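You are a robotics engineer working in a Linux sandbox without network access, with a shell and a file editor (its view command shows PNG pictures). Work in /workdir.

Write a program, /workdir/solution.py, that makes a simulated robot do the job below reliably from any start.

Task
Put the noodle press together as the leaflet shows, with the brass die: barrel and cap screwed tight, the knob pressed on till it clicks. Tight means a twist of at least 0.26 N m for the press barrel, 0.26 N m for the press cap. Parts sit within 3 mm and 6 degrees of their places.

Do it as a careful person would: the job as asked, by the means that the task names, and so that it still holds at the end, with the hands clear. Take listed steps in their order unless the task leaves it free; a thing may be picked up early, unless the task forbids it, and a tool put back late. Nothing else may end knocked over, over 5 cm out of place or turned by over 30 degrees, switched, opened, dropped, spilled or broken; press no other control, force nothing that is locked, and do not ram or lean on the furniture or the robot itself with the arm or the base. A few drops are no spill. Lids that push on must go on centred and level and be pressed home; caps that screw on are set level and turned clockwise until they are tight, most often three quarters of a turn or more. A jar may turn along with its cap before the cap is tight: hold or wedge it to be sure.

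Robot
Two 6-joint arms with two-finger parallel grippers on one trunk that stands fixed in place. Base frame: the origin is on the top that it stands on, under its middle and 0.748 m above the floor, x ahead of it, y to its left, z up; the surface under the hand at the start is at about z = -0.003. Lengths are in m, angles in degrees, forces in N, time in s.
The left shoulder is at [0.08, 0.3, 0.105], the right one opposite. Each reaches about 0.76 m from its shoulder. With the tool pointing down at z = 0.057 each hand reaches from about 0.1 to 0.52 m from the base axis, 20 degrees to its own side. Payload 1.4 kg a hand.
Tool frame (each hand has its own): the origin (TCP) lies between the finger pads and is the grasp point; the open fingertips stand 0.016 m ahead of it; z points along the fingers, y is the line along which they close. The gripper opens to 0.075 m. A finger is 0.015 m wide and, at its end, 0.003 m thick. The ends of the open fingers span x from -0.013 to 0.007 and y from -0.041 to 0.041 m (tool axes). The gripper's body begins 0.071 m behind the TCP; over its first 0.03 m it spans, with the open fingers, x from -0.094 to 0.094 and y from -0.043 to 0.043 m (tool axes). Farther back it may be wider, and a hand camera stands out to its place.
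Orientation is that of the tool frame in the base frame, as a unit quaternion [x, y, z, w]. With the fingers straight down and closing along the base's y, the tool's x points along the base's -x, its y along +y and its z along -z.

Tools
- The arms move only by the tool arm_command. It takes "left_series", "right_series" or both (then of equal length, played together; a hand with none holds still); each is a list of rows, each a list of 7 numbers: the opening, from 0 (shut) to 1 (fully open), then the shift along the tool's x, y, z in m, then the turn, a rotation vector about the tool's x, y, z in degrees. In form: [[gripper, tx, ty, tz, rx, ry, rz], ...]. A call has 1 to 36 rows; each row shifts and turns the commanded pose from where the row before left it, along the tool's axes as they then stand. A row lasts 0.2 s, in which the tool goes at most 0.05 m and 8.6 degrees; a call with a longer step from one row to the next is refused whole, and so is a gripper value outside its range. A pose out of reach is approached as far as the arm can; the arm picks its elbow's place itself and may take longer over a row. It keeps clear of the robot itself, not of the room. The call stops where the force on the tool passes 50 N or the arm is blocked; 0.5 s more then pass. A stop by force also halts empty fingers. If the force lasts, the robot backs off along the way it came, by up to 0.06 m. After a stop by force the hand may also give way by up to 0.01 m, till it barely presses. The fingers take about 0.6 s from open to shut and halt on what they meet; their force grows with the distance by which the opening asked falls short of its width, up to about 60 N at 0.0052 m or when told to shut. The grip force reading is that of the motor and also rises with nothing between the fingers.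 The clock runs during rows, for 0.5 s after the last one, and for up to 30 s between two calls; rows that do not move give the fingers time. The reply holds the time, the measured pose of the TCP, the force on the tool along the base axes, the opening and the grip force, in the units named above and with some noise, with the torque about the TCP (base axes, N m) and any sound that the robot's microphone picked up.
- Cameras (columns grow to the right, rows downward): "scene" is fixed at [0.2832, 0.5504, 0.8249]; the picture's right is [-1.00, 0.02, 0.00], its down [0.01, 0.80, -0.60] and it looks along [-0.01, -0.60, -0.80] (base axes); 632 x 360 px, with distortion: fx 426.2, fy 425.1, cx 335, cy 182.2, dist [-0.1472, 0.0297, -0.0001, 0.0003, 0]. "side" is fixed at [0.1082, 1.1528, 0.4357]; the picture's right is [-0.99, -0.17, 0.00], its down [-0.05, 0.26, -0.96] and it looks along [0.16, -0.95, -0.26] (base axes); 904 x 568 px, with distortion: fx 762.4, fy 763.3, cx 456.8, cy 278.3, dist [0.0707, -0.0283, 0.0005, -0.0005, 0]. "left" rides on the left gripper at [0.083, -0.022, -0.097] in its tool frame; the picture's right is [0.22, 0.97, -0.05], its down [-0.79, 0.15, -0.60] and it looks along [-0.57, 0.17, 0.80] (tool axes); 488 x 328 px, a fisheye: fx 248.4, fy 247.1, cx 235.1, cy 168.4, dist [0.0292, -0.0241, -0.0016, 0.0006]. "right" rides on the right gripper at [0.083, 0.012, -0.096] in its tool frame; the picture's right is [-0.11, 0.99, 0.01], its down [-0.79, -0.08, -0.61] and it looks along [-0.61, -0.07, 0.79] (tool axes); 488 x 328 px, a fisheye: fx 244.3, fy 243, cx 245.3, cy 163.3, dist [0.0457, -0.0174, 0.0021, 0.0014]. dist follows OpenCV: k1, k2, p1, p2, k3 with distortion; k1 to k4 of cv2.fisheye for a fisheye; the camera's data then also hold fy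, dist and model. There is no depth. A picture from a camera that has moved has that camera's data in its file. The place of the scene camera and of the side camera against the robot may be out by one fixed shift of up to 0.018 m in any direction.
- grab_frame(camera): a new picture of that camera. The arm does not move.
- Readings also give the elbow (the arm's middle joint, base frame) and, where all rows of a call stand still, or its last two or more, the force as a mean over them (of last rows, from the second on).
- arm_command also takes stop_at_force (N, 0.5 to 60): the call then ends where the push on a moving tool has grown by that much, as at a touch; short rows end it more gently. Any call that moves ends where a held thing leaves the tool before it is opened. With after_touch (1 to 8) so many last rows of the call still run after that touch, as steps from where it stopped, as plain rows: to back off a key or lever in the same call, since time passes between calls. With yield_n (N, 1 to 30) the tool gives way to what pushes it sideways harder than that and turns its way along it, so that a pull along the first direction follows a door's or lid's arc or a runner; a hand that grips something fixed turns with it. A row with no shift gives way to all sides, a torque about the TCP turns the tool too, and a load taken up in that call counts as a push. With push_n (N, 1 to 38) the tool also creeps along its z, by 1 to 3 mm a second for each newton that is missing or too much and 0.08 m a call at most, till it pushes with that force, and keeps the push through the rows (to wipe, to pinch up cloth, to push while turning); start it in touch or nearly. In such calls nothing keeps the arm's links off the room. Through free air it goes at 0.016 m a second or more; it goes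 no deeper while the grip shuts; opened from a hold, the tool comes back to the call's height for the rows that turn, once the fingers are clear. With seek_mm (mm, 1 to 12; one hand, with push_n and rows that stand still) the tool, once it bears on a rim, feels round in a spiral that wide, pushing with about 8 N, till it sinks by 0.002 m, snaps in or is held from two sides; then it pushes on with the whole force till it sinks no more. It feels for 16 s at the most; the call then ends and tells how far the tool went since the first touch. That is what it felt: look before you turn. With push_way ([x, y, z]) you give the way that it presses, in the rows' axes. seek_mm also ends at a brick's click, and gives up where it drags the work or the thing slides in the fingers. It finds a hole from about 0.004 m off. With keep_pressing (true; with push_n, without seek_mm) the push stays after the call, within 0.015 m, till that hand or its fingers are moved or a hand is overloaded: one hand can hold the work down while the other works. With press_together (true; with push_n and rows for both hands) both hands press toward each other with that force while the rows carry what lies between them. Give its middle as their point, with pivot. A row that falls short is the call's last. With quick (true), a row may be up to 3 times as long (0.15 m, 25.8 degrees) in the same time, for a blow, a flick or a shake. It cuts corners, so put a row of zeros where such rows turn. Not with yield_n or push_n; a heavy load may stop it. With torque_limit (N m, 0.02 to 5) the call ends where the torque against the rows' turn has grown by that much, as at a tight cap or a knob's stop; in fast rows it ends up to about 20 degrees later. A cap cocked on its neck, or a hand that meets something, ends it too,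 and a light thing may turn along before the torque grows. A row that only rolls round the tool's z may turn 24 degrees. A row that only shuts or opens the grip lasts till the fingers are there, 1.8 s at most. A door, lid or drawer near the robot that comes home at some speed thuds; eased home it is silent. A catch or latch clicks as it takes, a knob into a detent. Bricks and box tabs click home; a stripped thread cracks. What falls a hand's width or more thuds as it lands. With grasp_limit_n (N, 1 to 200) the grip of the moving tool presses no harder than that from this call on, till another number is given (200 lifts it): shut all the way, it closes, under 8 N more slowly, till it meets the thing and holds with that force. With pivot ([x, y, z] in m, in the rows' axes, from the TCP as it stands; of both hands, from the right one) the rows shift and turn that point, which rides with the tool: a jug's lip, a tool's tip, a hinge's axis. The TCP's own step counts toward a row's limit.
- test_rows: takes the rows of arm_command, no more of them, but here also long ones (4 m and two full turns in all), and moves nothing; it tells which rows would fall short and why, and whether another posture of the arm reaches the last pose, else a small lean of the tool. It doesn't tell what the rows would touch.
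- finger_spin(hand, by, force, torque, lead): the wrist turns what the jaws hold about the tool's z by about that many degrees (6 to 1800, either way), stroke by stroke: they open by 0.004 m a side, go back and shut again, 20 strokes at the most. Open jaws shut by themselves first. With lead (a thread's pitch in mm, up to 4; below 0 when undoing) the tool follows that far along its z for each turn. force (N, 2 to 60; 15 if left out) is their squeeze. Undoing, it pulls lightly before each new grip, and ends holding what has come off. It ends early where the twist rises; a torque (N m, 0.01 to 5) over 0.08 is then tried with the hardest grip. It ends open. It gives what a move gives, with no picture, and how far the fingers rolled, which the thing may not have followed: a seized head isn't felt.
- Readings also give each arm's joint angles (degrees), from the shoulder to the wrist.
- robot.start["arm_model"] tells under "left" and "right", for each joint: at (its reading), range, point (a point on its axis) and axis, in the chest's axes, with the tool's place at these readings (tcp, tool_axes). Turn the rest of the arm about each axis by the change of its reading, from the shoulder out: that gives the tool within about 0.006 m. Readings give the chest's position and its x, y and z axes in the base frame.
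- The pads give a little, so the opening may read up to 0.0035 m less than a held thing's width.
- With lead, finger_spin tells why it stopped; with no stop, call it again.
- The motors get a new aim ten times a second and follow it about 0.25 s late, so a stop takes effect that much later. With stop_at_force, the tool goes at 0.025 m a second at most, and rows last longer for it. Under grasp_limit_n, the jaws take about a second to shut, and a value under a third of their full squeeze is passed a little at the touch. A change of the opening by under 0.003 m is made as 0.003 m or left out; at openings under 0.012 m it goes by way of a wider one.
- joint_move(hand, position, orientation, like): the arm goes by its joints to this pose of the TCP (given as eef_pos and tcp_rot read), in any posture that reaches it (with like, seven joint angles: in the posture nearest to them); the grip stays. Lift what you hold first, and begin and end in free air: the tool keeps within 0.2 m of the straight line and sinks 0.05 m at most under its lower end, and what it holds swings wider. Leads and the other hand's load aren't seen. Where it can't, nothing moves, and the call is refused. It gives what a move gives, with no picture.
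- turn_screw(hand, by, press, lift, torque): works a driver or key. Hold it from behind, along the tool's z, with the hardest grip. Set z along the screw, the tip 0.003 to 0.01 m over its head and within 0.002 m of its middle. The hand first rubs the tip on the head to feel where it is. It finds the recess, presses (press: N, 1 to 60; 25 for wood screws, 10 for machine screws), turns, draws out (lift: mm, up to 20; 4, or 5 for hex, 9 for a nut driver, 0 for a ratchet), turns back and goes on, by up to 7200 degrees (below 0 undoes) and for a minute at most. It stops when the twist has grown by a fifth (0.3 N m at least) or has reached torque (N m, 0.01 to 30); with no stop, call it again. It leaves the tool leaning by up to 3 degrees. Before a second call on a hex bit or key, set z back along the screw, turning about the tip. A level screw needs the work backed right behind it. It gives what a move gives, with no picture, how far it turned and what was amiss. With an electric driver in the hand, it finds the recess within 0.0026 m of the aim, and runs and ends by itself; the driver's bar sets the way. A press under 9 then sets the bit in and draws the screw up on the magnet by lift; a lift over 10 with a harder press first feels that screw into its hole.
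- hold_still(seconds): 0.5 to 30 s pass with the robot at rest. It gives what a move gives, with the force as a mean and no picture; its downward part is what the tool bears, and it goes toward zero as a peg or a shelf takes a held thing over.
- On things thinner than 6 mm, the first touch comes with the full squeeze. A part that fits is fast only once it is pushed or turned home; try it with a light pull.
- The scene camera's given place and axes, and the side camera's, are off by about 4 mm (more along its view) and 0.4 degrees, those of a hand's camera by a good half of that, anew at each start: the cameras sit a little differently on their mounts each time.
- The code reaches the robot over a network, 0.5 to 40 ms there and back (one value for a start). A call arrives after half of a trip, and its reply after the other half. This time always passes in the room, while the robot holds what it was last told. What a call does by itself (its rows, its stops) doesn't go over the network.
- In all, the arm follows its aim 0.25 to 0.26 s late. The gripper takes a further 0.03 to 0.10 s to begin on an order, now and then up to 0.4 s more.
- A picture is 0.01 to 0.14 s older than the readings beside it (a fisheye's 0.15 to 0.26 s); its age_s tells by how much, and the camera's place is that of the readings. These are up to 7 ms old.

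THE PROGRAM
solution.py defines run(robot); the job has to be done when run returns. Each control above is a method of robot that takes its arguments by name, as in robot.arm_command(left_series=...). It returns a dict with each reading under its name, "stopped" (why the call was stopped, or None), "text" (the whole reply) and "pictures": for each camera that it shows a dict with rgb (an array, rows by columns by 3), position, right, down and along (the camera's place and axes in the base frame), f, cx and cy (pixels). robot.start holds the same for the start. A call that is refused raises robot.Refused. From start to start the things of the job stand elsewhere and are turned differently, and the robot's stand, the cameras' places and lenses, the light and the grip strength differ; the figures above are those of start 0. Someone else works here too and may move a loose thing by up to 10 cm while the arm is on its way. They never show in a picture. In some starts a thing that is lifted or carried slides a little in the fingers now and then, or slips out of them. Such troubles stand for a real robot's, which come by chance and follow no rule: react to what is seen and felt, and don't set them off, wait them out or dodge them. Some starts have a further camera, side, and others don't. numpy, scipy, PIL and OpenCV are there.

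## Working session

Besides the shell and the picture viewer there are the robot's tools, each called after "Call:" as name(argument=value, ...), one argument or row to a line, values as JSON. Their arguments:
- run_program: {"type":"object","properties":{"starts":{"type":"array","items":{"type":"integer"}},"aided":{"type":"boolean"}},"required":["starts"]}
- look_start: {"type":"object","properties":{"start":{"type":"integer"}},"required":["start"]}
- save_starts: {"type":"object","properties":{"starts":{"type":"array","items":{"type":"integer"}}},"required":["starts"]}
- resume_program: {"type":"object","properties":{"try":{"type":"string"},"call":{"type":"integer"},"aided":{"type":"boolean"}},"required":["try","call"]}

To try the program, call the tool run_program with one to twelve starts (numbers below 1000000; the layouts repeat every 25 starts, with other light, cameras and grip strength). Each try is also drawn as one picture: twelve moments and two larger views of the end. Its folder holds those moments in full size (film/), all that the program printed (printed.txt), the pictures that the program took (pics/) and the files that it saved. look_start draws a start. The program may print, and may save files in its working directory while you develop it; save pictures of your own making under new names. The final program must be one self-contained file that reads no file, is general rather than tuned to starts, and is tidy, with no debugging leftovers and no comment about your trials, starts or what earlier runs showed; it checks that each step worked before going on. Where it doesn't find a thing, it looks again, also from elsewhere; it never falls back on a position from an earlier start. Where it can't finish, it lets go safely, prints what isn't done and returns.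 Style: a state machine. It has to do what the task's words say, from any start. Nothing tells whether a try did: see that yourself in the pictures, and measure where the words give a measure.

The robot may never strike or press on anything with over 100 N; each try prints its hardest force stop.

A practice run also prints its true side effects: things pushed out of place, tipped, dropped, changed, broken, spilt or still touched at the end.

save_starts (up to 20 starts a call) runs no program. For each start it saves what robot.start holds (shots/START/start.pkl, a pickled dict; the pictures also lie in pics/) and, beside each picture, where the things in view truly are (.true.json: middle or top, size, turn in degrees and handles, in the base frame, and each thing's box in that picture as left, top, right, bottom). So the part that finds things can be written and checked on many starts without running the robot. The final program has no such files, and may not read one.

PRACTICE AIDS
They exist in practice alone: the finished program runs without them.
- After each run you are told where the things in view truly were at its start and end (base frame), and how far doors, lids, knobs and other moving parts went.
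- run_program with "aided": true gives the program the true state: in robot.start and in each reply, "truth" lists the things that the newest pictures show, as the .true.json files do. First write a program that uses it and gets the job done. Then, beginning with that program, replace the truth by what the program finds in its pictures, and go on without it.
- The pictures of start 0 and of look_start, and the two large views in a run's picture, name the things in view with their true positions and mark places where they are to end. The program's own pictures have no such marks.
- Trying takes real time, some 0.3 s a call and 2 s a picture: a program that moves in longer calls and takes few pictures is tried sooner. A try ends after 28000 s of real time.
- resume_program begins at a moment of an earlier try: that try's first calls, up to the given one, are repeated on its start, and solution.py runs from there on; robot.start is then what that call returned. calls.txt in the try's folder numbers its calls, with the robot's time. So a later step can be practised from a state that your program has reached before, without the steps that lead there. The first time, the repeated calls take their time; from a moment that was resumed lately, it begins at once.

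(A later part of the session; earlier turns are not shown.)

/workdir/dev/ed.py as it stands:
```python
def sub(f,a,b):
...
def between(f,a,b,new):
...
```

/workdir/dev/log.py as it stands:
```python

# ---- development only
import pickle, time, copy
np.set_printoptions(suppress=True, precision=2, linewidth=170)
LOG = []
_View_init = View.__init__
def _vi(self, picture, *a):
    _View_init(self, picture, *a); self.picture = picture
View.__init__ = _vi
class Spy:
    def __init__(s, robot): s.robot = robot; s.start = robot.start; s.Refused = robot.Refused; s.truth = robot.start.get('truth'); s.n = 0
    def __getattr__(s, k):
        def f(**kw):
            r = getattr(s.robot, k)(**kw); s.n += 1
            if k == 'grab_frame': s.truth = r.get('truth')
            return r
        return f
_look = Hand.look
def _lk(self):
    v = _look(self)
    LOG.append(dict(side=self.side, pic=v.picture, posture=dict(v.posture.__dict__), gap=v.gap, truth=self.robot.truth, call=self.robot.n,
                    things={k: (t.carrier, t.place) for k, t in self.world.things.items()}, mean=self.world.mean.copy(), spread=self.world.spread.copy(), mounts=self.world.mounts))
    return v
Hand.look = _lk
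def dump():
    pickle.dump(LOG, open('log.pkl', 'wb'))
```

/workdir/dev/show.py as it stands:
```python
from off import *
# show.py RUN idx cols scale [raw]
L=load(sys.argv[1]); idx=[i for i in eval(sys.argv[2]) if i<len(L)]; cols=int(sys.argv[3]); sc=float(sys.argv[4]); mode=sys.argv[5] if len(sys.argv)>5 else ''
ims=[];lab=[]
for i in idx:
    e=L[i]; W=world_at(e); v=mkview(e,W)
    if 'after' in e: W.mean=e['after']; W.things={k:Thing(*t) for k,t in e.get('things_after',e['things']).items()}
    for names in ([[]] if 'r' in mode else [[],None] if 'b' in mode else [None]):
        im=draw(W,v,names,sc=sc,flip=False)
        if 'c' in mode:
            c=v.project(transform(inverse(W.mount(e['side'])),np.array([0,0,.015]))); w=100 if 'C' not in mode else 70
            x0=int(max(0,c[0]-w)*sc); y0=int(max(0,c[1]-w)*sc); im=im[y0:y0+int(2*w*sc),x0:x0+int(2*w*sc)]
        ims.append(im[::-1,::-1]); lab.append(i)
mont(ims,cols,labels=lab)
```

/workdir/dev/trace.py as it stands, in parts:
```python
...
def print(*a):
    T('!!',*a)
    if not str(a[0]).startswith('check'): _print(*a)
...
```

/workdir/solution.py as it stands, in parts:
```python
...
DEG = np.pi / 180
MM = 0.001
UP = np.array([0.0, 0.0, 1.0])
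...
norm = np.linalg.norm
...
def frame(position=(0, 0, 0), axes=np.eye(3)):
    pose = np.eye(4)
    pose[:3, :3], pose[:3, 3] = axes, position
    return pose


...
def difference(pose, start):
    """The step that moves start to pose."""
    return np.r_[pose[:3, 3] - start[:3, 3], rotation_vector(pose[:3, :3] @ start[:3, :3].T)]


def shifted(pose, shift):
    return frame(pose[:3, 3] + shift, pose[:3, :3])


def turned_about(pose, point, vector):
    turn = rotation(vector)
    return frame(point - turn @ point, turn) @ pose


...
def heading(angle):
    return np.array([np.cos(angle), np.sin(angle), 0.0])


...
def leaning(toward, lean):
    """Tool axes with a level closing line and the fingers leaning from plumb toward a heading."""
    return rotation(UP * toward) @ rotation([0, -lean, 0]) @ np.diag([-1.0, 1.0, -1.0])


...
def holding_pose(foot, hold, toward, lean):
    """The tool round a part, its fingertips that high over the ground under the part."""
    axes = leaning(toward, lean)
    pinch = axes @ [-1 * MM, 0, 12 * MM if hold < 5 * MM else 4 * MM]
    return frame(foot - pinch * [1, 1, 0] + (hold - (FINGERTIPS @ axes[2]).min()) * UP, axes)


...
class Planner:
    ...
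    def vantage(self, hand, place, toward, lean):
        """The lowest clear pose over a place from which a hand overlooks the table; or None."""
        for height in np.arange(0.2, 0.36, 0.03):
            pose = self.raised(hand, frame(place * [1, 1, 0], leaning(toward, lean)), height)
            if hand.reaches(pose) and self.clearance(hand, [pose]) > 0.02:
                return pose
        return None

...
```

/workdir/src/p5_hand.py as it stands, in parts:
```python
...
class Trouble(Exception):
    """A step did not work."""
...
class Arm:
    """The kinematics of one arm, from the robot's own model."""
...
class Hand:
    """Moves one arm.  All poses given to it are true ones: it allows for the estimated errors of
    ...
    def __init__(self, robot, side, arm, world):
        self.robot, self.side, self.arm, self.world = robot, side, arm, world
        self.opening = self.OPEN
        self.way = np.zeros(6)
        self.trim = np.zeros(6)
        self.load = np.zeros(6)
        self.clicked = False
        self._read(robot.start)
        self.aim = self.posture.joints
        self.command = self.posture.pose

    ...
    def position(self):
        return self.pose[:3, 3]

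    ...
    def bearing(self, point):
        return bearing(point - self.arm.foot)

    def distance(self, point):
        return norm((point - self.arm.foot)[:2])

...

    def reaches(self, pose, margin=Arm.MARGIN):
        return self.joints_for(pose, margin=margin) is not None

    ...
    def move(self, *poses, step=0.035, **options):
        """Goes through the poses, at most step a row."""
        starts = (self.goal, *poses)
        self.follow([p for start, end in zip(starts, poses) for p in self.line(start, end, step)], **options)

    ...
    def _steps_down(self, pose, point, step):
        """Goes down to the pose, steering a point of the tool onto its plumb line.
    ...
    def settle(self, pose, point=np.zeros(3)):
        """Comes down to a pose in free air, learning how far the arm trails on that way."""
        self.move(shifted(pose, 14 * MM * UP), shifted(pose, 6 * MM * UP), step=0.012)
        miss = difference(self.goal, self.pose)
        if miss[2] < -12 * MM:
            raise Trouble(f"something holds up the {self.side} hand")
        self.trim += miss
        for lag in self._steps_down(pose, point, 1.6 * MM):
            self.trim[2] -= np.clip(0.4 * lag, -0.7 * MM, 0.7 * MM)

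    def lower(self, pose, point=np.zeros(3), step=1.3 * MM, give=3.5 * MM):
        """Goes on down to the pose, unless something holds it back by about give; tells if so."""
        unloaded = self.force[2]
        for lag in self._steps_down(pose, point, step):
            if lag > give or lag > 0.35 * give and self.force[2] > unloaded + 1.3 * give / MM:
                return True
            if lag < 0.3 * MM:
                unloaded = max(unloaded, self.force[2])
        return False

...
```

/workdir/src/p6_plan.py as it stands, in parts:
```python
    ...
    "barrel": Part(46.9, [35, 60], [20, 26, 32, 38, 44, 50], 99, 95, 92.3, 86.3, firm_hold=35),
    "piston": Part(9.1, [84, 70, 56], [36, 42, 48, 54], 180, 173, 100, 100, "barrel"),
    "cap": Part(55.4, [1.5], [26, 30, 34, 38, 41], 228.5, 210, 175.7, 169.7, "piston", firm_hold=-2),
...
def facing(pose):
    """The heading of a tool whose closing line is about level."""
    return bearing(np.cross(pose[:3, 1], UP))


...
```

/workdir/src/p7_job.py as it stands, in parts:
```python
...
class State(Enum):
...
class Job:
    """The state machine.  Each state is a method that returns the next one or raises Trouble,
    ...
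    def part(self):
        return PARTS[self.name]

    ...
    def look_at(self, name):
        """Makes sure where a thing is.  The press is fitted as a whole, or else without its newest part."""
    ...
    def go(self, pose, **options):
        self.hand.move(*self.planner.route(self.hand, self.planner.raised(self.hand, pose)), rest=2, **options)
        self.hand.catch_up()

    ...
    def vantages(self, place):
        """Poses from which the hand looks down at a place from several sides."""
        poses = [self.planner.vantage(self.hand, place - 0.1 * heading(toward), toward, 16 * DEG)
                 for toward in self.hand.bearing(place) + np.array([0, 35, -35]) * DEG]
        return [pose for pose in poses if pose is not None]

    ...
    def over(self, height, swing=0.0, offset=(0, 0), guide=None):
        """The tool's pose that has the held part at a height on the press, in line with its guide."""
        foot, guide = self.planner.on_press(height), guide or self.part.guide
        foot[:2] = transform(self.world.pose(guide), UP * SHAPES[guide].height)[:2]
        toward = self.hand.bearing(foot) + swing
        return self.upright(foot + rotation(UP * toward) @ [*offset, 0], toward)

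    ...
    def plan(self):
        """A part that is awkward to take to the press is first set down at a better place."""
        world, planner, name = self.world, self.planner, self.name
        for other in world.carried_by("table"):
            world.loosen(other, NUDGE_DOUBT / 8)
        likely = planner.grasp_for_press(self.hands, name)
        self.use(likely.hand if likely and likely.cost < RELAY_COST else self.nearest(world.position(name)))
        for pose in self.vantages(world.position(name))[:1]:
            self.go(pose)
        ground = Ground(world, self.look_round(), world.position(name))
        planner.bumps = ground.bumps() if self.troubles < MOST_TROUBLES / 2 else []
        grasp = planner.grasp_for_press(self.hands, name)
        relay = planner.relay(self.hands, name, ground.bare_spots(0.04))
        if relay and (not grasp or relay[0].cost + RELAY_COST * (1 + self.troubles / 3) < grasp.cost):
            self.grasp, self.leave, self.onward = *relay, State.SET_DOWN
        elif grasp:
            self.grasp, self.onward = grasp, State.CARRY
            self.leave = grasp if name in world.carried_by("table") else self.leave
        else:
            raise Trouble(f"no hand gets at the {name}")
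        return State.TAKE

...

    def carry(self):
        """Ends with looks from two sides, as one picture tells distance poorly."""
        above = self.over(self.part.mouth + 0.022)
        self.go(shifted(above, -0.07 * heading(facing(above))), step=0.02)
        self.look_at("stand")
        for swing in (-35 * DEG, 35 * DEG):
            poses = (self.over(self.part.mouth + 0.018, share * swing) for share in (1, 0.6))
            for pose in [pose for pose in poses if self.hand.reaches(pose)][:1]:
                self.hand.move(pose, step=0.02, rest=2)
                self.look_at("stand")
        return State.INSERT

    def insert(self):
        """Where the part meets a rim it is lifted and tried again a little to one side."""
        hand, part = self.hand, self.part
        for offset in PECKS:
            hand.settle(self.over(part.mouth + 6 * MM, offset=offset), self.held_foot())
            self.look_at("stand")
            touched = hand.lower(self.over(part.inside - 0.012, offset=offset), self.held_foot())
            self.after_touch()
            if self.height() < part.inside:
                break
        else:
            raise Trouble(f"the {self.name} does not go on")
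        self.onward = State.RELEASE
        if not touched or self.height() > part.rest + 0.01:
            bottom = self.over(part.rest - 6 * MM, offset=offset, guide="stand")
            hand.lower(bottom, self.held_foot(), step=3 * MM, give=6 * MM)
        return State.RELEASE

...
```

```bash
cd /workdir && cat dev/ed.py && python3 - <<'E'
import sys; sys.path.insert(0,'dev')
from ed import *
sub('p5_hand.py','''        self.move(shifted(pose, 14 * MM * UP), shifted(pose, 6 * MM * UP), step=0.012)
        miss = difference(self.goal, self.pose)
        if miss[2] < -12 * MM:
            raise Trouble(f"something holds up the {self.side} hand")
        self.trim += miss
''','''        self.move(shifted(pose, 26 * MM * UP), shifted(pose, 7 * MM * UP), step=0.008)
        miss = difference(self.goal, self.pose)
        if miss[2] < -12 * MM:
            raise Trouble(f"something holds up the {self.side} hand")
        self.trim += miss
        self.drag = self.force[2]
''')
sub('p5_hand.py','''        unloaded = self.force[2]
        for lag in self._steps_down(pose, point, step):
            if lag > give or lag > 0.35 * give and self.force[2] > unloaded + 1.3 * give / MM:
                return True
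            if lag < 0.3 * MM:
                unloaded = max(unloaded, self.force[2])
''','''        for lag in self._steps_down(pose, point, step):
            if lag > give or lag > 0.35 * give and self.force[2] > self.drag + 1.3 * give / MM:
                return True
            if lag < 0.3 * MM:
                self.drag = max(self.drag, self.force[2])
''')
sub('p5_hand.py','''        self.way = np.zeros(6)
        self.trim = np.zeros(6)
        self.load = np.zeros(6)
''','''        self.way = np.zeros(6)         # as in Posture
        self.trim = np.zeros(6)        # by which the commands lead the tool
        self.load = np.zeros(6)        # the force and torque that the tool is to exert
        self.drag = 0.0                # the upward force that is read on the way down through free air
''')
sub('p5_hand.py','def reaches(self, pose, margin=Arm.MARGIN):','def reaches(self, pose, margin=1.2 * Arm.MARGIN):')
sub('p7_job.py','''        poses = [self.planner.vantage(self.hand, place - 0.1 * heading(toward), toward, 16 * DEG)
''','''        back = np.clip(self.hand.distance(place) - 0.14, 0, 0.1)
        poses = [self.planner.vantage(self.hand, place - back * heading(toward), toward, 16 * DEG)
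''')
sub('p7_job.py','''        for pose in self.vantages(world.position(name))[:1]:
            self.go(pose)
''','''        poses = self.vantages(world.position(name))
        if poses:
            self.go(poses[int(self.troubles) % len(poses)])
''')
E
cat > dev/ex5.py <<'E'
np.set_printoptions(suppress=True, precision=2, linewidth=190)
OUT=open('trace.txt','w')
K6=np.array([1e3,1e3,1e3,57.3,57.3,57.3])
def T(*a): print(*a,file=OUT); OUT.flush()
_sd=Hand._send; M=[]
def _sd2(s,*a,**k):
    _sd(s,*a,**k); M.append(np.r_[(difference(s.pose,s.goal)*K6)[:3],s.force[2]])
Hand._send=_sd2
def run(robot):
    j=Job(robot)
    for hand,foot,hold,lean in ((j.hands[1],[.4,.048,.19],.084,54),(j.hands[1],[.4,-.1,.235],.013,36),(j.hands[0],[.38,.1,.235],.0015,30),(j.hands[0],[.42,.0,.235],.0015,38)):
        foot=np.array(foot); pose=holding_pose(foot,hold,hand.bearing(foot),lean*DEG)
        T('== pose',hand.side,foot,lean)
        toward = hand.bearing(hand.position)
        hand.move(frame(hand.arm.foot + 0.3 * heading(toward) + 0.24 * UP, leaning(toward, 36 * DEG)))
        hand.move(turned_about(shifted(pose,.012*UP),foot,20*DEG*UP),step=.02,rest=2)
        for k in range(3):
            hand.settle(pose); M.clear(); t=hand.trim*K6
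            r=hand.lower(shifted(pose,-.009*UP)); m=np.array(M)
            T(r,'trim',t.round(1),'xy',norm(m[:,:2],axis=1).round(1),'z',m[:,2].round(1),'F',m[:,3].max(),hand.drag)
        hand.move(frame(hand.arm.foot + 0.3 * heading(0) + 0.24 * UP, leaning(0, 36 * DEG)))
E
cat src/p*.py dev/ex5.py > solution.py
```

```text
def sub(f,a,b):
    f='/workdir/'+(f if '/' in f else 'src/'+f); s=open(f).read(); assert s.count(a)==1,(f,a,s.count(a)); open(f,'w').write(s.replace(a,b))
def between(f,a,b,new):
    f='/workdir/'+(f if '/' in f else 'src/'+f); s=open(f).read(); assert s.count(a)==1,(f,a,s.count(a)); i=s.index(a); j=s.index(b,i+1) if b else len(s); open(f,'w').write(s[:i]+new+s[j:])
```

Call:
run_program(
  starts=[41,24,12],
  aided=true,
)

```text
start 41: the program ran to its end; ended at 177 s after 168 calls; force stops 0; side effects: none; picture: runs/025_start41/film.png
truly, at the start (base frame, m): press stand middle [0.401, 0.049, 0.049], turned -106.0 degrees; brass die middle [0.311, 0.341, 0.008], turned 103.0 degrees; press piston middle [0.383, -0.176, 0.07], turned -106.0 degrees; press barrel middle [0.435, 0.311, 0.051], turned 74.0 degrees; press cap middle [0.251, -0.149, 0.014], turned -38.0 degrees; wooden knob middle [0.201, -0.296, 0.023], turned -37.0 degrees; blue tray middle [0.389, 0.383, 0.006], turned -98.0 degrees; blue tray middle [0.316, -0.255, 0.006], turned -92.0 degrees; star die middle [0.325, 0.432, 0.008], turned 172.0 degrees; noodle press leaflet middle [0.64, 0.013, 0.132], turned -95.0 degrees
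truly, at the end (base frame, m): press stand middle [0.401, 0.049, 0.049], turned -106.0 degrees; brass die middle [0.311, 0.341, 0.008], turned 103.0 degrees; press piston middle [0.383, -0.176, 0.07], turned -106.0 degrees; press barrel middle [0.435, 0.311, 0.051], turned 74.0 degrees; press cap middle [0.251, -0.149, 0.014], turned -38.0 degrees; wooden knob middle [0.201, -0.296, 0.023], turned -37.0 degrees; blue tray middle [0.316, -0.255, 0.006], turned -92.0 degrees; blue tray middle [0.389, 0.383, 0.006], turned -98.0 degrees; star die middle [0.325, 0.432, 0.008], turned 172.0 degrees; noodle press leaflet middle [0.64, 0.013, 0.132], turned -95.0 degrees

start 24: the program ran to its end; ended at 179 s after 168 calls; force stops 0; side effects: none; picture: runs/025_start24/film.png
truly, at the start (base frame, m): press stand middle [0.382, 0.099, 0.039], turned -123.0 degrees; brass die middle [0.286, 0.34, -0.001], turned 26.0 degrees; press piston middle [0.406, -0.158, 0.059], turned -173.0 degrees; press barrel middle [0.384, 0.386, 0.041], turned -73.0 degrees; press cap middle [0.319, -0.196, 0.005], turned 38.0 degrees; wooden knob middle [0.224, -0.3, 0.014], turned 5.0 degrees; blue tray middle [0.329, -0.229, -0.003], turned -83.0 degrees; blue tray middle [0.328, 0.435, -0.003], turned -76.0 degrees; star die middle [0.25, 0.458, -0.001], turned -166.0 degrees; noodle press leaflet middle [0.615, 0.079, 0.124], turned -91.0 degrees
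truly, at the end (base frame, m): press stand middle [0.382, 0.099, 0.039], turned -123.0 degrees; brass die middle [0.286, 0.34, -0.001], turned 26.0 degrees; press piston middle [0.406, -0.158, 0.059], turned -173.0 degrees; press barrel middle [0.384, 0.386, 0.041], turned -73.0 degrees; press cap middle [0.319, -0.196, 0.005], turned 38.0 degrees; wooden knob middle [0.224, -0.3, 0.014], turned 5.0 degrees; blue tray middle [0.329, -0.229, -0.003], turned -83.0 degrees; blue tray middle [0.328, 0.435, -0.003], turned -76.0 degrees; star die middle [0.25, 0.458, -0.001], turned -166.0 degrees; noodle press leaflet middle [0.615, 0.079, 0.124], turned -91.0 degrees

start 12: the program ran to its end; ended at 180 s after 168 calls; force stops 0; side effects: none; picture: runs/025_start12/film.png
truly, at the start (base frame, m): press stand middle [0.458, 0.22, 0.042], turned 78.0 degrees; brass die middle [0.388, 0.551, 0.002], turned -94.0 degrees; press piston middle [0.409, -0.029, 0.062], turned 103.0 degrees; press barrel middle [0.514, 0.543, 0.044], turned 136.0 degrees; press cap middle [0.334, 0.055, 0.008], turned -13.0 degrees; wooden knob middle [0.239, -0.029, 0.017], turned -74.0 degrees; star die middle [0.403, 0.633, 0.002], turned 167.0 degrees; blue tray middle [0.331, -0.053, 0.0], turned -102.0 degrees; blue tray middle [0.462, 0.578, 0.0], turned -103.0 degrees
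truly, at the end (base frame, m): press stand middle [0.458, 0.22, 0.042], turned 78.0 degrees; brass die middle [0.388, 0.551, 0.002], turned -94.0 degrees; press piston middle [0.409, -0.029, 0.062], turned 103.0 degrees; press barrel middle [0.514, 0.543, 0.044], turned 136.0 degrees; press cap middle [0.334, 0.055, 0.008], turned -13.0 degrees; wooden knob middle [0.239, -0.029, 0.017], turned -74.0 degrees; blue tray middle [0.331, -0.053, 0.0], turned -102.0 degrees; noodle press leaflet middle [0.688, 0.2, 0.127], turned -102.0 degrees; blue tray middle [0.462, 0.578, 0.0], turned -103.0 degrees; star die middle [0.403, 0.633, 0.002], turned 167.0 degrees
```

```bash
cd /workdir && cat runs/025_start*/trace.txt | tr -s ' ' | cut -c1-230
```

```text
== pose right [0.4 0.05 0.19] 54
False trim [ 0.5 0.4 3.4 0.8 -0.6 -0.7] xy [0.3 0.2 1. 0.4 0.4 0.4 0.2] z [ 0.1 -0.6 -0.3 0.2 -0.1 -0.4 0.2] F 4.8 4.8
False trim [-0.4 0.8 3.5 0.8 -0.5 -0.4] xy [0.5 0.5 0.4 0.2 0.4 0.1 0.2] z [-0.5 -0.9 -0.3 -0.1 -0.8 -0.1 -0.5] F 4.4 4.8
False trim [-0.6 1.1 4.6 0.9 -0.7 -0.1] xy [0.8 0.4 0.3 1. 0.3 0.4 0.5] z [0. 1.7 0.9 0.1 1.6 0.7 0.5] F 4.6 5.1
== pose right [ 0.4 -0.1 0.23] 36
False trim [ 1.7 0.7 1.4 0.4 -0.6 -0.6] xy [0.2 0.6 0.3 0.4 0.3 0.5 0. ] z [ 0.1 0.2 -0. 0.8 -0.5 -0.6 0.4] F 4.3 4.7
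False trim [ 1.2 0.7 2.3 0.4 -0.6 -0.7] xy [0.3 0.4 0.2 0.6 0.4 0.8 0.3] z [ 0.4 0.6 0.6 0.2 0.3 0.1 -0.3] F 4.8 4.4
False trim [ 1.2 0.6 2.4 0.5 -0.6 -0.8] xy [0.2 0.6 0.5 0.6 0.2 0.2 0.6] z [ 0.7 0.7 -0.3 -0.7 -0.8 -0.8 -0.8] F 4.4 4.4
== pose left [0.38 0.1 0.23] 30
False trim [ 0.2 -2.2 3.2 -0.4 -0.7 -0.7] xy [0.4 0.5 0.2 0.6 0.3 0.3 0.6] z [ 0.3 0.8 -0.1 0.2 -0.4 0.3 0.6] F 4.6 4.3
False trim [ 0.2 -1.6 2.9 -0.4 -0.6 -0.5] xy [0.2 0.9 0.3 0.6 0.3 0.8 0.4] z [-0. 0.6 -0.2 -0.7 -0.7 0.7 0.2] F 4.6 4.6
False trim [ 0.5 -1.5 2.3 -0.5 -0.5 -0.5] xy [0.3 0.6 0.5 0.4 0.6 0.4 0.3] z [-0.8 -0.1 -0.6 -0.9 -0.3 -0.3 0.2] F 4.9 4.9
== pose left [0.42 0. 0.23] 38
False trim [ 0.2 -2.4 3.5 -0.8 -0.8 -0.8] xy [0.3 0.9 0.8 0.8 0.4 0.5 0.6] z [-0.2 -0.1 0.4 -0.8 -0.2 -0.2 -0.5] F 5.1 6.1
False trim [ 0.6 -1. 3.8 -0.5 -0.7 -0.6] xy [0.4 0.5 0.3 0.5 0.2 0.3 0.5] z [ 0.1 1. -0.3 0. 0.1 0.2 0.1] F 5.4 5.4
False trim [ 0.4 -0.7 3.9 -0.5 -0.7 -0.4] xy [0.5 0.2 0.6 0.6 0.5 0.1 0.7] z [ 0.3 0.4 -0.4 -0.4 0.1 -1.1 -0.8] F 5.8 5.4
== pose right [0.4 0.05 0.19] 54
False trim [ 0.8 0.8 3.5 0.6 -0.6 -0.6] xy [0.1 0.2 0.3 0.3 0.6 0.1 0.5] z [ 0. 0.2 0.1 0.5 -0.1 0.6 -0.1] F 5.2 5.2
False trim [ 0.8 0.7 3.6 0.8 -0.5 -0.7] xy [0.7 0.7 0.5 1.2 0.4 0.5 0.2] z [-0.2 -0.3 0.3 -0.4 1.1 0.5 0.6] F 4.9 4.9
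False trim [-0.2 1.9 3.9 0.9 -0.4 -0.4] xy [0.4 0.2 1. 0.6 0.3 0.4 0.3] z [ 0. 0.2 0.3 -0.1 0.8 0.7 0.2] F 4.3 4.3
== pose right [ 0.4 -0.1 0.23] 36
False trim [ 1.4 0.7 1.7 0.2 -0.8 -0.5] xy [0.3 0.5 0.4 0.4 0.3 0.1 0.4] z [-0.5 -0.3 -0.1 -0.3 -0.4 -0.5 -0.3] F 4.6 4.7
False trim [ 1.1 0.1 1.8 0. -0.7 -0.3] xy [0.6 0.6 0.3 0.5 1. 0.3 0.4] z [ 0.1 0.2 0.6 -0.6 -0.3 -0.3 -0.4] F 4.7 4.7
False trim [ 1.3 0.5 2. 0.1 -1. -0.1] xy [0.3 0.5 0.2 0.3 0.1 0.2 0.1] z [ 0.5 -0.8 -0.7 0.5 0. -0.1 0.1] F 4.6 4.6
== pose left [0.38 0.1 0.23] 30
False trim [ 0.3 -2. 2. -0.3 -0.9 -0.8] xy [0.7 0.2 0.4 0.6 0.3 0.3 0.6] z [ 0.1 -0.4 0.1 0.3 0.2 -0.4 0.1] F 4.6 4.6
False trim [ 0.6 -1.8 1.5 -0.2 -0.8 -0.7] xy [0.8 0.1 0.6 0.6 0.6 0.2 0.5] z [-0.5 -0.3 -0.3 -0.7 -0.1 -0.6 -0.2] F 5.0 5.0
False trim [ 0.8 -2. 1.7 -0.2 -0.7 -0.6] xy [0.4 0.4 0.2 0.7 0.3 0.2 0.5] z [ 1.2 -0.1 0.4 -0.6 -0.1 0.6 -0. ] F 4.6 4.4
== pose left [0.42 0. 0.23] 38
False trim [ 0.1 -1.6 3.5 -0.7 -0.9 -0.9] xy [0.7 0.2 0.5 0.4 0.3 0.6 0.3] z [0.4 0.4 0.8 1. 0.8 0.1 0.4] F 5.2 5.2
False trim [ 0.6 -1.6 3.1 -0.5 -0.6 -0.7] xy [0.4 0.4 0.1 0.3 0.5 0.1 0.7] z [-0.6 -0.3 -0.1 -0.3 -0.5 0.3 0.7] F 5.1 5.1
False trim [ 0.8 -1.9 3. -0.6 -0.7 -0.5] xy [1. 0.7 0.2 1. 0.4 0.5 0.6] z [-0.3 0.1 0.2 -0.6 0.1 -0.1 0.3] F 5.2 5.2
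== pose right [0.4 0.05 0.19] 54
False trim [ 0.9 0.7 3. 0.6 -0.7 -0.6] xy [0.3 0.7 0.2 0.5 0.5 0.6 0.3] z [-0.2 0.2 0.5 1.8 0.8 -0.1 0.6] F 4.6 4.6
False trim [ 0.7 0.4 2.3 0.7 -0.7 -0.5] xy [0.1 0.2 0.3 0.4 0.4 0.2 0.6] z [-0.9 -0.6 -1. -0.9 -0.6 -0.2 0.7] F 4.9 4.9
False trim [ 0.8 0.4 2.9 0.7 -0.7 -0.3] xy [0.6 0.8 0.2 0.4 1. 0.1 0.5] z [-1.3 0.4 -0.4 -0. -0.8 -0.2 1.5] F 4.7 4.7
== pose right [ 0.4 -0.1 0.23] 36
False trim [ 2. 0.7 1.3 0.4 -0.8 -0.9] xy [1. 0.7 0.3 1. 0.7 0.7 0.5] z [ 0.5 -0.5 -0.6 0.4 0.9 -0.4 -0.6] F 4.9 5.3
False trim [ 1.6 0.8 0.9 0.3 -0.6 -0.6] xy [0.6 0.7 0.5 0.3 0.4 0.3 0.8] z [-1.1 0.5 -0.7 -0.7 0.1 -0.1 -0.2] F 5.2 5.2
False trim [ 1.1 0.5 1.7 0.3 -0.6 -0.2] xy [0.7 0.6 0.4 0.4 0.6 0.4 0.3] z [-0.4 0.7 0.3 -0. -0.1 -0.1 -0.1] F 4.8 5.2
== pose left [0.38 0.1 0.23] 30
False trim [ 0.3 -1.2 2. -0.5 -0.6 -0.6] xy [0.1 1.4 0.5 0.2 0.1 0.6 0.5] z [ 0.3 -0.6 0.2 0. -0.3 0.1 -1. ] F 4.9 4.9
False trim [ 0.1 -1.2 2.2 -0.5 -0.6 -0.5] xy [0.9 1. 0.4 0.2 0.4 0.7 0.8] z [-0.1 0.2 1.9 0. 1. 0.2 1.3] F 4.8 4.8
False trim [ 0.8 -1.5 2.3 -0.5 -0.6 -0.5] xy [0.5 0.5 0.3 0.4 0.6 0.2 0.4] z [ 0.1 -0.5 0.2 0.7 -0.2 0.3 0.2] F 4.4 4.6
== pose left [0.42 0. 0.23] 38
False trim [-0.1 -1. 3.2 -0.5 -0.7 -0.6] xy [0.5 0.2 1. 0.4 0.7 0.3 0.2] z [ 0.4 0.7 -0.3 0. 0.6 0.2 0.6] F 5.2 5.2
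False trim [ 0.6 -1.8 2.9 -0.5 -0.8 -0.6] xy [0.2 0.8 0.6 0.6 0.9 0.2 0.3] z [ 0.7 0.2 -0.8 -0.4 0.1 -0. -0.1] F 4.9 5.5
False trim [ 0.5 -1.7 3.5 -0.4 -0.8 -0.4] xy [0.9 0.3 0.9 0.6 0.3 0.5 0.9] z [-0.2 0.1 0.4 0.3 -0.5 -0.4 -0.3] F 5.4 5.4
```

```bash
cd /workdir && python3 - <<'E'
import sys; sys.path.insert(0,'dev')
from ed import *
between('p7_job.py','    def carry(self):','    def insert(self):','''    def carry(self):
        """Ends with looks from two sides, as one picture tells distance poorly.
        The piston hangs so low that the press shows only from some way back."""
        def short_of_press(back, swing):
            pose = self.over(self.part.mouth + 0.02, swing)
            return shifted(pose, -back * heading(facing(pose)))

        back = 0.1 if self.name == "piston" else 0
        self.go(short_of_press(max(back, 0.07), 0), step=0.02)
        self.look_at("stand")
        for swing in (-35 * DEG, 35 * DEG):
            poses = (short_of_press(back, share * swing) for share in (1, 0.6))
            for pose in [pose for pose in poses if self.hand.reaches(pose)][:1]:
                self.hand.move(pose, step=0.02, rest=2)
                self.look_at("stand")
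        return State.INSERT

''')
sub('p7_job.py','self.part.mouth + 0.02, swing','self.part.mouth + 0.018, swing')
sub('p7_job.py','self.go(short_of_press(max(back, 0.07), 0), step=0.02)','self.go(shifted(short_of_press(max(back, 0.07), 0), 4 * MM * UP), step=0.02)')
sub('p6_plan.py','180, 173, 100','180, 175, 100')
E
./build.sh dev/log.py dev/trace.py; rm -rf runs/024* runs/025*; df -h /workdir | tail -1
```

```text
/dev/vda        252G  5.2G   76G   7% /
```

Call:
run_program(
  starts=[24,205,206,207,209,210,213,215,218,220],
  aided=true,
)

```text
start 24: the program ran to its end; ended at 1188 s after 985 calls; force stops 0; side effects: none; picture: runs/026_start24/film.png
truly, at the start (base frame, m): press stand middle [0.382, 0.099, 0.039], turned -123.0 degrees; brass die middle [0.286, 0.34, -0.001], turned 26.0 degrees; press piston middle [0.406, -0.158, 0.059], turned -173.0 degrees; press barrel middle [0.384, 0.386, 0.041], turned -73.0 degrees; press cap middle [0.319, -0.196, 0.005], turned 38.0 degrees; wooden knob middle [0.224, -0.3, 0.014], turned 5.0 degrees; blue tray middle [0.329, -0.229, -0.003], turned -83.0 degrees; blue tray middle [0.328, 0.435, -0.003], turned -76.0 degrees; star die middle [0.25, 0.458, -0.001], turned -166.0 degrees; noodle press leaflet middle [0.615, 0.079, 0.124], turned -91.0 degrees
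truly, at the end (base frame, m): press stand middle [0.382, 0.099, 0.039], turned -123.0 degrees; brass die middle [0.382, 0.099, 0.086], turned -46.0 degrees; press piston middle [0.382, 0.099, 0.154], turned -144.0 degrees; press barrel middle [0.382, 0.099, 0.123], turned -98.0 degrees; press cap middle [0.382, 0.099, 0.169], turned 173.0 degrees; wooden knob middle [0.382, 0.099, 0.223], turned 109.0 degrees; star die middle [0.25, 0.458, -0.001], turned -166.0 degrees; blue tray middle [0.328, 0.435, -0.003], turned -76.0 degrees; blue tray middle [0.329, -0.229, -0.003], turned -83.0 degrees
set down cap
set down knob
The press is together.

start 205: the program ran to its end; ended at 1227 s after 1005 calls; force stops 0; side effects: none; picture: runs/026_start205/film.png
truly, at the start (base frame, m): press stand middle [0.411, 0.09, 0.044], turned 85.0 degrees; brass die middle [0.25, 0.311, 0.005], turned -169.0 degrees; press piston middle [0.36, -0.181, 0.064], turned -137.0 degrees; press barrel middle [0.367, 0.359, 0.046], turned 6.0 degrees; press cap middle [0.202, -0.157, 0.011], turned 67.0 degrees; wooden knob middle [0.303, -0.297, 0.02], turned 46.0 degrees; blue tray middle [0.313, -0.225, 0.003], turned -93.0 degrees; blue tray middle [0.324, 0.38, 0.003], turned -91.0 degrees; star die middle [0.255, 0.422, 0.005], turned 179.0 degrees; noodle press leaflet middle [0.637, 0.05, 0.13], turned -94.0 degrees
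truly, at the end (base frame, m): press stand middle [0.411, 0.091, 0.044], turned 85.0 degrees; brass die middle [0.41, 0.091, 0.09], turned 126.0 degrees; press piston middle [0.41, 0.091, 0.156], turned -114.0 degrees; press barrel middle [0.411, 0.091, 0.126], turned -58.0 degrees; press cap middle [0.411, 0.091, 0.172], turned 158.0 degrees; wooden knob middle [0.41, 0.091, 0.224], turned 77.0 degrees; star die middle [0.255, 0.422, 0.005], turned 179.0 degrees; blue tray middle [0.324, 0.38, 0.003], turned -91.0 degrees; blue tray middle [0.313, -0.225, 0.003], turned -93.0 degrees
INSERT: the piston has slid in the fingers
set down piston
set down knob
The press is together.

start 206: the program ran to its end; ended at 137 s after 87 calls; force stops 0; side effects: none; picture: runs/026_start206/film.png
truly, at the start (base frame, m): press stand middle [0.299, 0.289, 0.043], turned -167.0 degrees; brass die middle [0.152, 0.498, 0.005], turned -75.0 degrees; press piston middle [0.338, 0.071, 0.063], turned -161.0 degrees; press barrel middle [0.261, 0.568, 0.046], turned -35.0 degrees; press cap middle [0.181, 0.106, 0.011], turned -89.0 degrees; wooden knob middle [0.25, 0.082, 0.019], turned 154.0 degrees; noodle press leaflet middle [0.525, 0.338, 0.13], turned -84.0 degrees; blue tray middle [0.26, 0.005, 0.003], turned -85.0 degrees; blue tray middle [0.219, 0.588, 0.003], turned -91.0 degrees; star die middle [0.149, 0.629, 0.005], turned 179.0 degrees
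truly, at the end (base frame, m): press stand middle [0.299, 0.289, 0.043], turned -167.0 degrees; brass die middle [0.155, 0.326, 0.001], turned -136.0 degrees; press piston middle [0.338, 0.071, 0.063], turned -161.0 degrees; press barrel middle [0.261, 0.568, 0.046], turned -35.0 degrees; press cap middle [0.181, 0.106, 0.011], turned -89.0 degrees; wooden knob middle [0.25, 0.082, 0.019], turned 154.0 degrees; blue tray middle [0.219, 0.588, 0.003], turned -91.0 degrees; star die middle [0.149, 0.629, 0.005], turned 179.0 degrees; noodle press leaflet middle [0.525, 0.338, 0.13], turned -84.0 degrees
CARRY: the die has slipped out of the fingers
PLAN: no hand gets at the die
PLAN: no hand gets at the die
PLAN: no hand gets at the die
PLAN: no hand gets at the die
PLAN: no hand gets at the die
PLAN: no hand gets at the die
PLAN: no hand gets at the die
PLAN: no hand gets at the die
PLAN: no hand gets at the die
Not done: die, barrel, piston, cap, knob.

start 207: the program ran to its end; ended at 1150 s after 986 calls; force stops 0; side effects: none; picture: runs/026_start207/film.png
truly, at the start (base frame, m): press stand middle [0.333, 0.165, 0.044], turned -87.0 degrees; brass die middle [0.267, 0.37, 0.003], turned -95.0 degrees; press piston middle [0.402, -0.181, 0.065], turned 72.0 degrees; press barrel middle [0.366, 0.421, 0.046], turned 151.0 degrees; press cap middle [0.325, -0.133, 0.009], turned 105.0 degrees; wooden knob middle [0.239, -0.213, 0.018], turned 47.0 degrees; blue tray middle [0.325, -0.211, 0.001], turned -95.0 degrees; blue tray middle [0.3, 0.443, 0.001], turned -84.0 degrees; noodle press leaflet middle [0.607, 0.116, 0.128], turned -89.0 degrees; star die middle [0.227, 0.476, 0.003], turned -174.0 degrees
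truly, at the end (base frame, m): press stand middle [0.334, 0.163, 0.044], turned -87.0 degrees; brass die middle [0.334, 0.163, 0.093], turned -59.0 degrees; press piston middle [0.335, 0.163, 0.163], turned 106.0 degrees; press barrel middle [0.334, 0.163, 0.131], turned 49.0 degrees; press cap middle [0.334, 0.163, 0.179], turned 82.0 degrees; wooden knob middle [0.335, 0.163, 0.234], turned 90.0 degrees; star die middle [0.227, 0.476, 0.003], turned -174.0 degrees; blue tray middle [0.3, 0.443, 0.001], turned -84.0 degrees; blue tray middle [0.325, -0.211, 0.001], turned -95.0 degrees
TAKE: the die has slipped out of the fingers
TAKE: the die is not where it was
set down piston
The press is together.

start 209: the program ran to its end; ended at 1092 s after 914 calls; force stops 0; side effects: none; picture: runs/026_start209/film.png
truly, at the start (base frame, m): press stand middle [0.434, 0.226, 0.047], turned -30.0 degrees; brass die middle [0.387, 0.48, 0.005], turned -19.0 degrees; press piston middle [0.401, 0.061, 0.067], turned 101.0 degrees; press barrel middle [0.484, 0.499, 0.049], turned -103.0 degrees; press cap middle [0.274, 0.059, 0.012], turned 19.0 degrees; wooden knob middle [0.337, -0.055, 0.02], turned -137.0 degrees; star die middle [0.379, 0.593, 0.005], turned 166.0 degrees; blue tray middle [0.438, 0.537, 0.003], turned -104.0 degrees; blue tray middle [0.323, -0.018, 0.003], turned -96.0 degrees
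truly, at the end (base frame, m): press stand middle [0.434, 0.226, 0.047], turned -30.0 degrees; brass die middle [0.433, 0.226, 0.095], turned -60.0 degrees; press piston middle [0.434, 0.226, 0.165], turned 125.0 degrees; press barrel middle [0.434, 0.226, 0.133], turned 98.0 degrees; press cap middle [0.434, 0.226, 0.181], turned -58.0 degrees; wooden knob middle [0.434, 0.226, 0.236], turned -95.0 degrees; star die middle [0.379, 0.593, 0.005], turned 166.0 degrees; blue tray middle [0.438, 0.537, 0.003], turned -104.0 degrees
The press is together.

start 210: the program ran to its end; ended at 976 s after 843 calls; force stops 0; side effects: none; picture: runs/026_start210/film.png
truly, at the start (base frame, m): press stand middle [0.425, 0.195, 0.043], turned -14.0 degrees; brass die middle [0.356, 0.474, 0.003], turned -2.0 degrees; press piston middle [0.361, -0.061, 0.063], turned -135.0 degrees; press barrel middle [0.497, 0.469, 0.045], turned 146.0 degrees; press cap middle [0.222, -0.046, 0.009], turned 107.0 degrees; wooden knob middle [0.218, 0.043, 0.018], turned 130.0 degrees; star die middle [0.384, 0.572, 0.003], turned 164.0 degrees; blue tray middle [0.44, 0.514, 0.001], turned -106.0 degrees; blue tray middle [0.296, -0.1, 0.001], turned -109.0 degrees
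truly, at the end (base frame, m): press stand middle [0.424, 0.196, 0.043], turned -16.0 degrees; brass die middle [0.424, 0.196, 0.09], turned -50.0 degrees; press piston middle [0.424, 0.196, 0.158], turned -101.0 degrees; press barrel middle [0.424, 0.196, 0.127], turned 126.0 degrees; press cap middle [0.424, 0.196, 0.173], turned 170.0 degrees; wooden knob middle [0.424, 0.196, 0.227], turned 174.0 degrees; star die middle [0.384, 0.572, 0.003], turned 164.0 degrees; blue tray middle [0.44, 0.514, 0.001], turned -106.0 degrees; blue tray middle [0.296, -0.1, 0.001], turned -109.0 degrees
The press is together.

start 213: the program ran to its end; ended at 1045 s after 863 calls; force stops 0; side effects: none; picture: runs/026_start213/film.png
truly, at the start (base frame, m): press stand middle [0.359, 0.097, 0.047], turned 109.0 degrees; brass die middle [0.212, 0.323, 0.007], turned 33.0 degrees; press piston middle [0.387, -0.175, 0.067], turned 94.0 degrees; press barrel middle [0.362, 0.345, 0.049], turned -81.0 degrees; press cap middle [0.338, -0.107, 0.013], turned 118.0 degrees; wooden knob middle [0.222, -0.182, 0.022], turned -87.0 degrees; blue tray middle [0.322, -0.217, 0.005], turned -93.0 degrees; blue tray middle [0.289, 0.386, 0.005], turned -93.0 degrees; star die middle [0.221, 0.429, 0.007], turned 177.0 degrees; noodle press leaflet middle [0.606, 0.099, 0.131], turned -87.0 degrees
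truly, at the end (base frame, m): press stand middle [0.36, 0.097, 0.047], turned 109.0 degrees; brass die middle [0.36, 0.097, 0.095], turned 50.0 degrees; press piston middle [0.36, 0.097, 0.163], turned 127.0 degrees; press barrel middle [0.36, 0.097, 0.132], turned -105.0 degrees; press cap middle [0.36, 0.097, 0.179], turned 156.0 degrees; wooden knob middle [0.36, 0.097, 0.233], turned -50.0 degrees; star die middle [0.221, 0.429, 0.007], turned 177.0 degrees; blue tray middle [0.289, 0.386, 0.005], turned -93.0 degrees; blue tray middle [0.322, -0.217, 0.005], turned -93.0 degrees
The press is together.

start 215: the program ran to its end; ended at 1075 s after 891 calls; force stops 0; side effects: none; picture: runs/026_start215/film.png
truly, at the start (base frame, m): press stand middle [0.304, 0.377, 0.037], turned -81.0 degrees; brass die middle [0.117, 0.608, -0.002], turned -108.0 degrees; press piston middle [0.342, 0.15, 0.057], turned -42.0 degrees; press barrel middle [0.253, 0.663, 0.039], turned -7.0 degrees; press cap middle [0.177, -0.008, 0.005], turned -7.0 degrees; wooden knob middle [0.182, 0.095, 0.013], turned 128.0 degrees; noodle press leaflet middle [0.554, 0.435, 0.123], turned -80.0 degrees; blue tray middle [0.292, 0.049, -0.003], turned -62.0 degrees
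truly, at the end (base frame, m): press stand middle [0.302, 0.377, 0.037], turned -84.0 degrees; brass die middle [0.302, 0.376, 0.083], turned -174.0 degrees; press piston middle [0.302, 0.377, 0.149], turned 3.0 degrees; press barrel middle [0.302, 0.377, 0.119], turned -110.0 degrees; press cap middle [0.302, 0.377, 0.164], turned 99.0 degrees; wooden knob middle [0.302, 0.377, 0.216], turned -124.0 degrees; blue tray middle [0.196, 0.687, -0.003], turned -85.0 degrees; star die middle [0.123, 0.721, -0.002], turned -175.0 degrees; noodle press leaflet middle [0.554, 0.435, 0.123], turned -80.0 degrees
The press is together.

start 218: the program ran to its end; ended at 926 s after 788 calls; force stops 0; side effects: none; picture: runs/026_start218/film.png
truly, at the start (base frame, m): press stand middle [0.358, 0.189, 0.039], turned -77.0 degrees; brass die middle [0.226, 0.41, -0.002], turned 109.0 degrees; press piston middle [0.431, -0.077, 0.059], turned -123.0 degrees; press barrel middle [0.332, 0.432, 0.041], turned 102.0 degrees; press cap middle [0.316, -0.139, 0.004], turned 83.0 degrees; wooden knob middle [0.271, -0.193, 0.013], turned 147.0 degrees; star die middle [0.211, 0.506, -0.002], turned -178.0 degrees; blue tray middle [0.283, 0.468, -0.004], turned -88.0 degrees; blue tray middle [0.356, -0.137, -0.004], turned -86.0 degrees
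truly, at the end (base frame, m): press stand middle [0.358, 0.19, 0.039], turned -78.0 degrees; brass die middle [0.358, 0.19, 0.087], turned 24.0 degrees; press piston middle [0.358, 0.189, 0.156], turned -99.0 degrees; press barrel middle [0.358, 0.19, 0.125], turned -107.0 degrees; press cap middle [0.358, 0.19, 0.172], turned -16.0 degrees; wooden knob middle [0.358, 0.189, 0.227], turned -168.0 degrees; star die middle [0.211, 0.506, -0.002], turned -178.0 degrees; blue tray middle [0.283, 0.468, -0.004], turned -88.0 degrees; blue tray middle [0.356, -0.137, -0.004], turned -86.0 degrees
The press is together.

start 220: the program ran to its end; ended at 1152 s after 956 calls; force stops 0; side effects: none; picture: runs/026_start220/film.png
truly, at the start (base frame, m): press stand middle [0.428, 0.12, 0.045], turned -121.0 degrees; brass die middle [0.505, 0.45, 0.005], turned -125.0 degrees; press piston middle [0.35, -0.042, 0.065], turned -160.0 degrees; press barrel middle [0.606, 0.385, 0.047], turned 160.0 degrees; press cap middle [0.221, -0.048, 0.011], turned 108.0 degrees; wooden knob middle [0.149, 0.01, 0.02], turned -75.0 degrees; blue tray middle [0.24, -0.061, 0.003], turned -126.0 degrees; blue tray middle [0.579, 0.476, 0.003], turned -125.0 degrees; star die middle [0.544, 0.549, 0.005], turned 145.0 degrees; noodle press leaflet middle [0.648, 0.04, 0.13], turned -124.0 degrees
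truly, at the end (base frame, m): press stand middle [0.43, 0.121, 0.045], turned -122.0 degrees; brass die middle [0.429, 0.12, 0.093], turned -172.0 degrees; press piston middle [0.429, 0.121, 0.161], turned -137.0 degrees; press barrel middle [0.43, 0.121, 0.13], turned 65.0 degrees; press cap middle [0.43, 0.121, 0.176], turned 15.0 degrees; wooden knob middle [0.429, 0.121, 0.23], turned -27.0 degrees; star die middle [0.544, 0.548, 0.005], turned 145.0 degrees
CARRY: the barrel has slipped out of the fingers
TAKE: the cap is not where it was
The press is together.
```

```bash
cd /workdir && python3 dev/stats.py '026_*' | cut -c1-260; grep -v '^        \.' runs/026_start206/trace.txt | sed -n '20,60p' | cut -c1-200; cd dev; python3 show.py 026_start206 "[19,20,21,22,23,24]" 3 1
```

```text
026_start205 barrel 1106 stand -1 slid 1 last 28 71 69; cap 1106 stand 0 slid 1 last 42 47 53 49 73 80; snap ['11.6'] pecks [1, 1, 1, 1, 1]
026_start206 snap [] pecks [0, 0, 0, 0, 0]
026_start207 barrel 1134 stand 0 slid 1 last 43 47 48 48 65 69; cap 1134 stand 0 slid 1 last 27 23 25 71 63; snap ['11.'] pecks [1, 1, 1, 1, 1]
026_start209 barrel 1202 stand 0 slid 0 last 63 55; cap 1195 stand 0 slid 0 last 39 45 49 52 57 53; snap ['23.1'] pecks [1, 1, 1, 1, 1]
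026_start210 barrel 1065 stand 1 slid 1 last 29 27 44 92 95; cap 1066 stand 1 slid 1 last 30 34 28 33 88 81; snap ['16.5'] pecks [1, 1, 1, 1, 1]
026_start213 barrel 1063 stand 0 slid 0 last 35 43 41 38 62 66; cap 1076 stand 0 slid 0 last 33 39 37 36 79 79; snap ['24.6'] pecks [1, 1, 1, 1, 1]
026_start215 barrel 1135 stand 0 slid 1 last 27 31 31 28 59 52; cap 1134 stand 3 slid 3 last 47 48 48 46 72 69; snap ['23.5'] pecks [1, 1, 1, 1, 1]
026_start218 barrel 880 stand 0 slid 0 last 45 50 50 45 52 57; cap 887 stand 1 slid 1 last 29 36 36 31 59 54; snap ['15.9'] pecks [1, 1, 1, 1, 1]
026_start220 barrel 1142 stand 1 slid 1 last 35 38 31 86 91; cap 1141 stand 0 slid 1 last 28 27 31 87 88; snap ['21.7'] pecks [1, 1, 1, 1, 1]
026_start24 barrel 1058 stand 0 slid 0 last 45 40 46 45 63 65; cap 1059 stand 0 slid 0 last 40 40 45 46 71 68; snap ['15.2'] pecks [1, 1, 1, 1, 1]
   find cap True 14 last pic 13 [181.2 105.2   5.1]
   find knob True 14 last pic 13 [248.9  79.4   5.3]
   find die True 14 last pic 13 [159.4 498.6   5.6]
== PLAN ['die'] right call 31 t 38.9 
   gomiss 2.1 0.8
   gomiss 2.1 0.4
   pic14 die 0.86/1.0/55 0.87/1.0/55 [-0.3  0.2  0.1  0.  -0.  -0. ] at [159.1 498.8   5.7] ([0.152, 0.498], [0.001, 0.008], -75.0, 0) 
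   pic14 barrel 0.86/0.8/87 0.87/0.8/86 [ 0.   0.2  0.3  0.   0.  -0. ] at [270.  568.8   5.9] ([0.261, 0.568], [0.001, 0.09], -35.0, 0) 
== TAKE ['die'] left call 34 t 60.8 left hold 2 swing -30 lean 12 cost 1.0 r 0.22
   gomiss 1.9 0.8
   pic15 die 0.92/1.0/81 0.92/1.0/81 [-0.1 -0.2  0.4  0.  -0.  -0. ] at [159.  498.6   6.3] ([0.152, 0.498], [0.001, 0.008], -75.0, 0) 
   pic16 die 0.87/1.0/97 0.86/1.0/100 [-0.1 -0.9  0.7  0.  -0.  -0. ] at [158.8 497.8   7. ] ([0.152, 0.498], [0.001, 0.008], -75.0, 0) 
   settle [-0.2  1.7 -1.2  0.5  0.2  0.3] [-0.2  1.7 -1.2  0.5  0.2  0.3]
   pic17 die 0.82/1.0/84 0.82/1.0/91 [-0.7  0.7  0.   0.   0.  -0. ] at [158.2 498.4   7.1] ([0.152, 0.498], [0.001, 0.008], -75.0, 0) 
   lower False [-149.4  222.1    4.2   -0.    -0. ] miss [ 0.4  1.2  1.   0.2  0.1 -0.5] [0.3 0.9 1.9]
   gap 40.6 size 0.958
   pic18 die 0.78/0.8/83 0.79/0.8/84 [ 0.8  0.3 -0.4  0.6 -0.7 -0. ] at [160.5 500.5  28.5] ([0.153, 0.5], [0.022, 0.03], -75.0, 0) 
== CARRY ['die'] left call 56 t 82.5 
   STOP stopped in row 23 (left hand): the held thing left the tool; the commanded pose is now the measured one at [0.22 0.29 0.13]
!! CARRY: the die has slipped out of the fingers
== SEARCH ['die'] left call 62 t 95.3 
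   gomiss 3.7 0.9
   gomiss 1.8 0.4
   gomiss 3.4 1.2
   find die True 3 last pic 21 [158.1 325.7   3.2]
== PLAN ['die'] left call 68 t 103.5 
   gomiss 2.7 0.7
   pic22 die 0.98/0.3/22 1.00/0.3/20 [-0.4  0.2  0.  -0.   0.  -0. ] at [157.6 325.9   3.2] ([0.155, 0.326], [-0.003, 0.004], -136.0, 180) 
!! PLAN: no hand gets at the die
== PLAN ['die'] left call 70 t 108.1 
   gomiss 3.3 1.4
   pic23 die 1.00/0.2/16 1.00/0.2/16 [-0.  -0.3  0.   0.   0.   0. ] at [157.6 325.6   3.2] ([0.155, 0.326], [-0.003, 0.004], -136.0, 180) 
!! PLAN: no hand gets at the die
== PLAN ['die'] left call 72 t 111.9 
   gomiss 2.2 0.7
   pic24 die 0.00/0.2/-inf [0. 0. 0. 0. 0. 0.] at [157.6 325.6   3.2] ([0.155, 0.326], [-0.003, 0.004], -136.0, 180) 
!! PLAN: no hand gets at the die
== PLAN ['die'] left call 74 t 114.9 
   gomiss 3.3 0.6
   pic25 die 1.00/0.3/19 1.00/0.3/19 [-0.  -0.1  0.  -0.  -0.  -0. ] at [157.6 325.5   3.2] ([0.155, 0.326], [-0.003, 0.004], -136.0, 180) 
!! PLAN: no hand gets at the die
```

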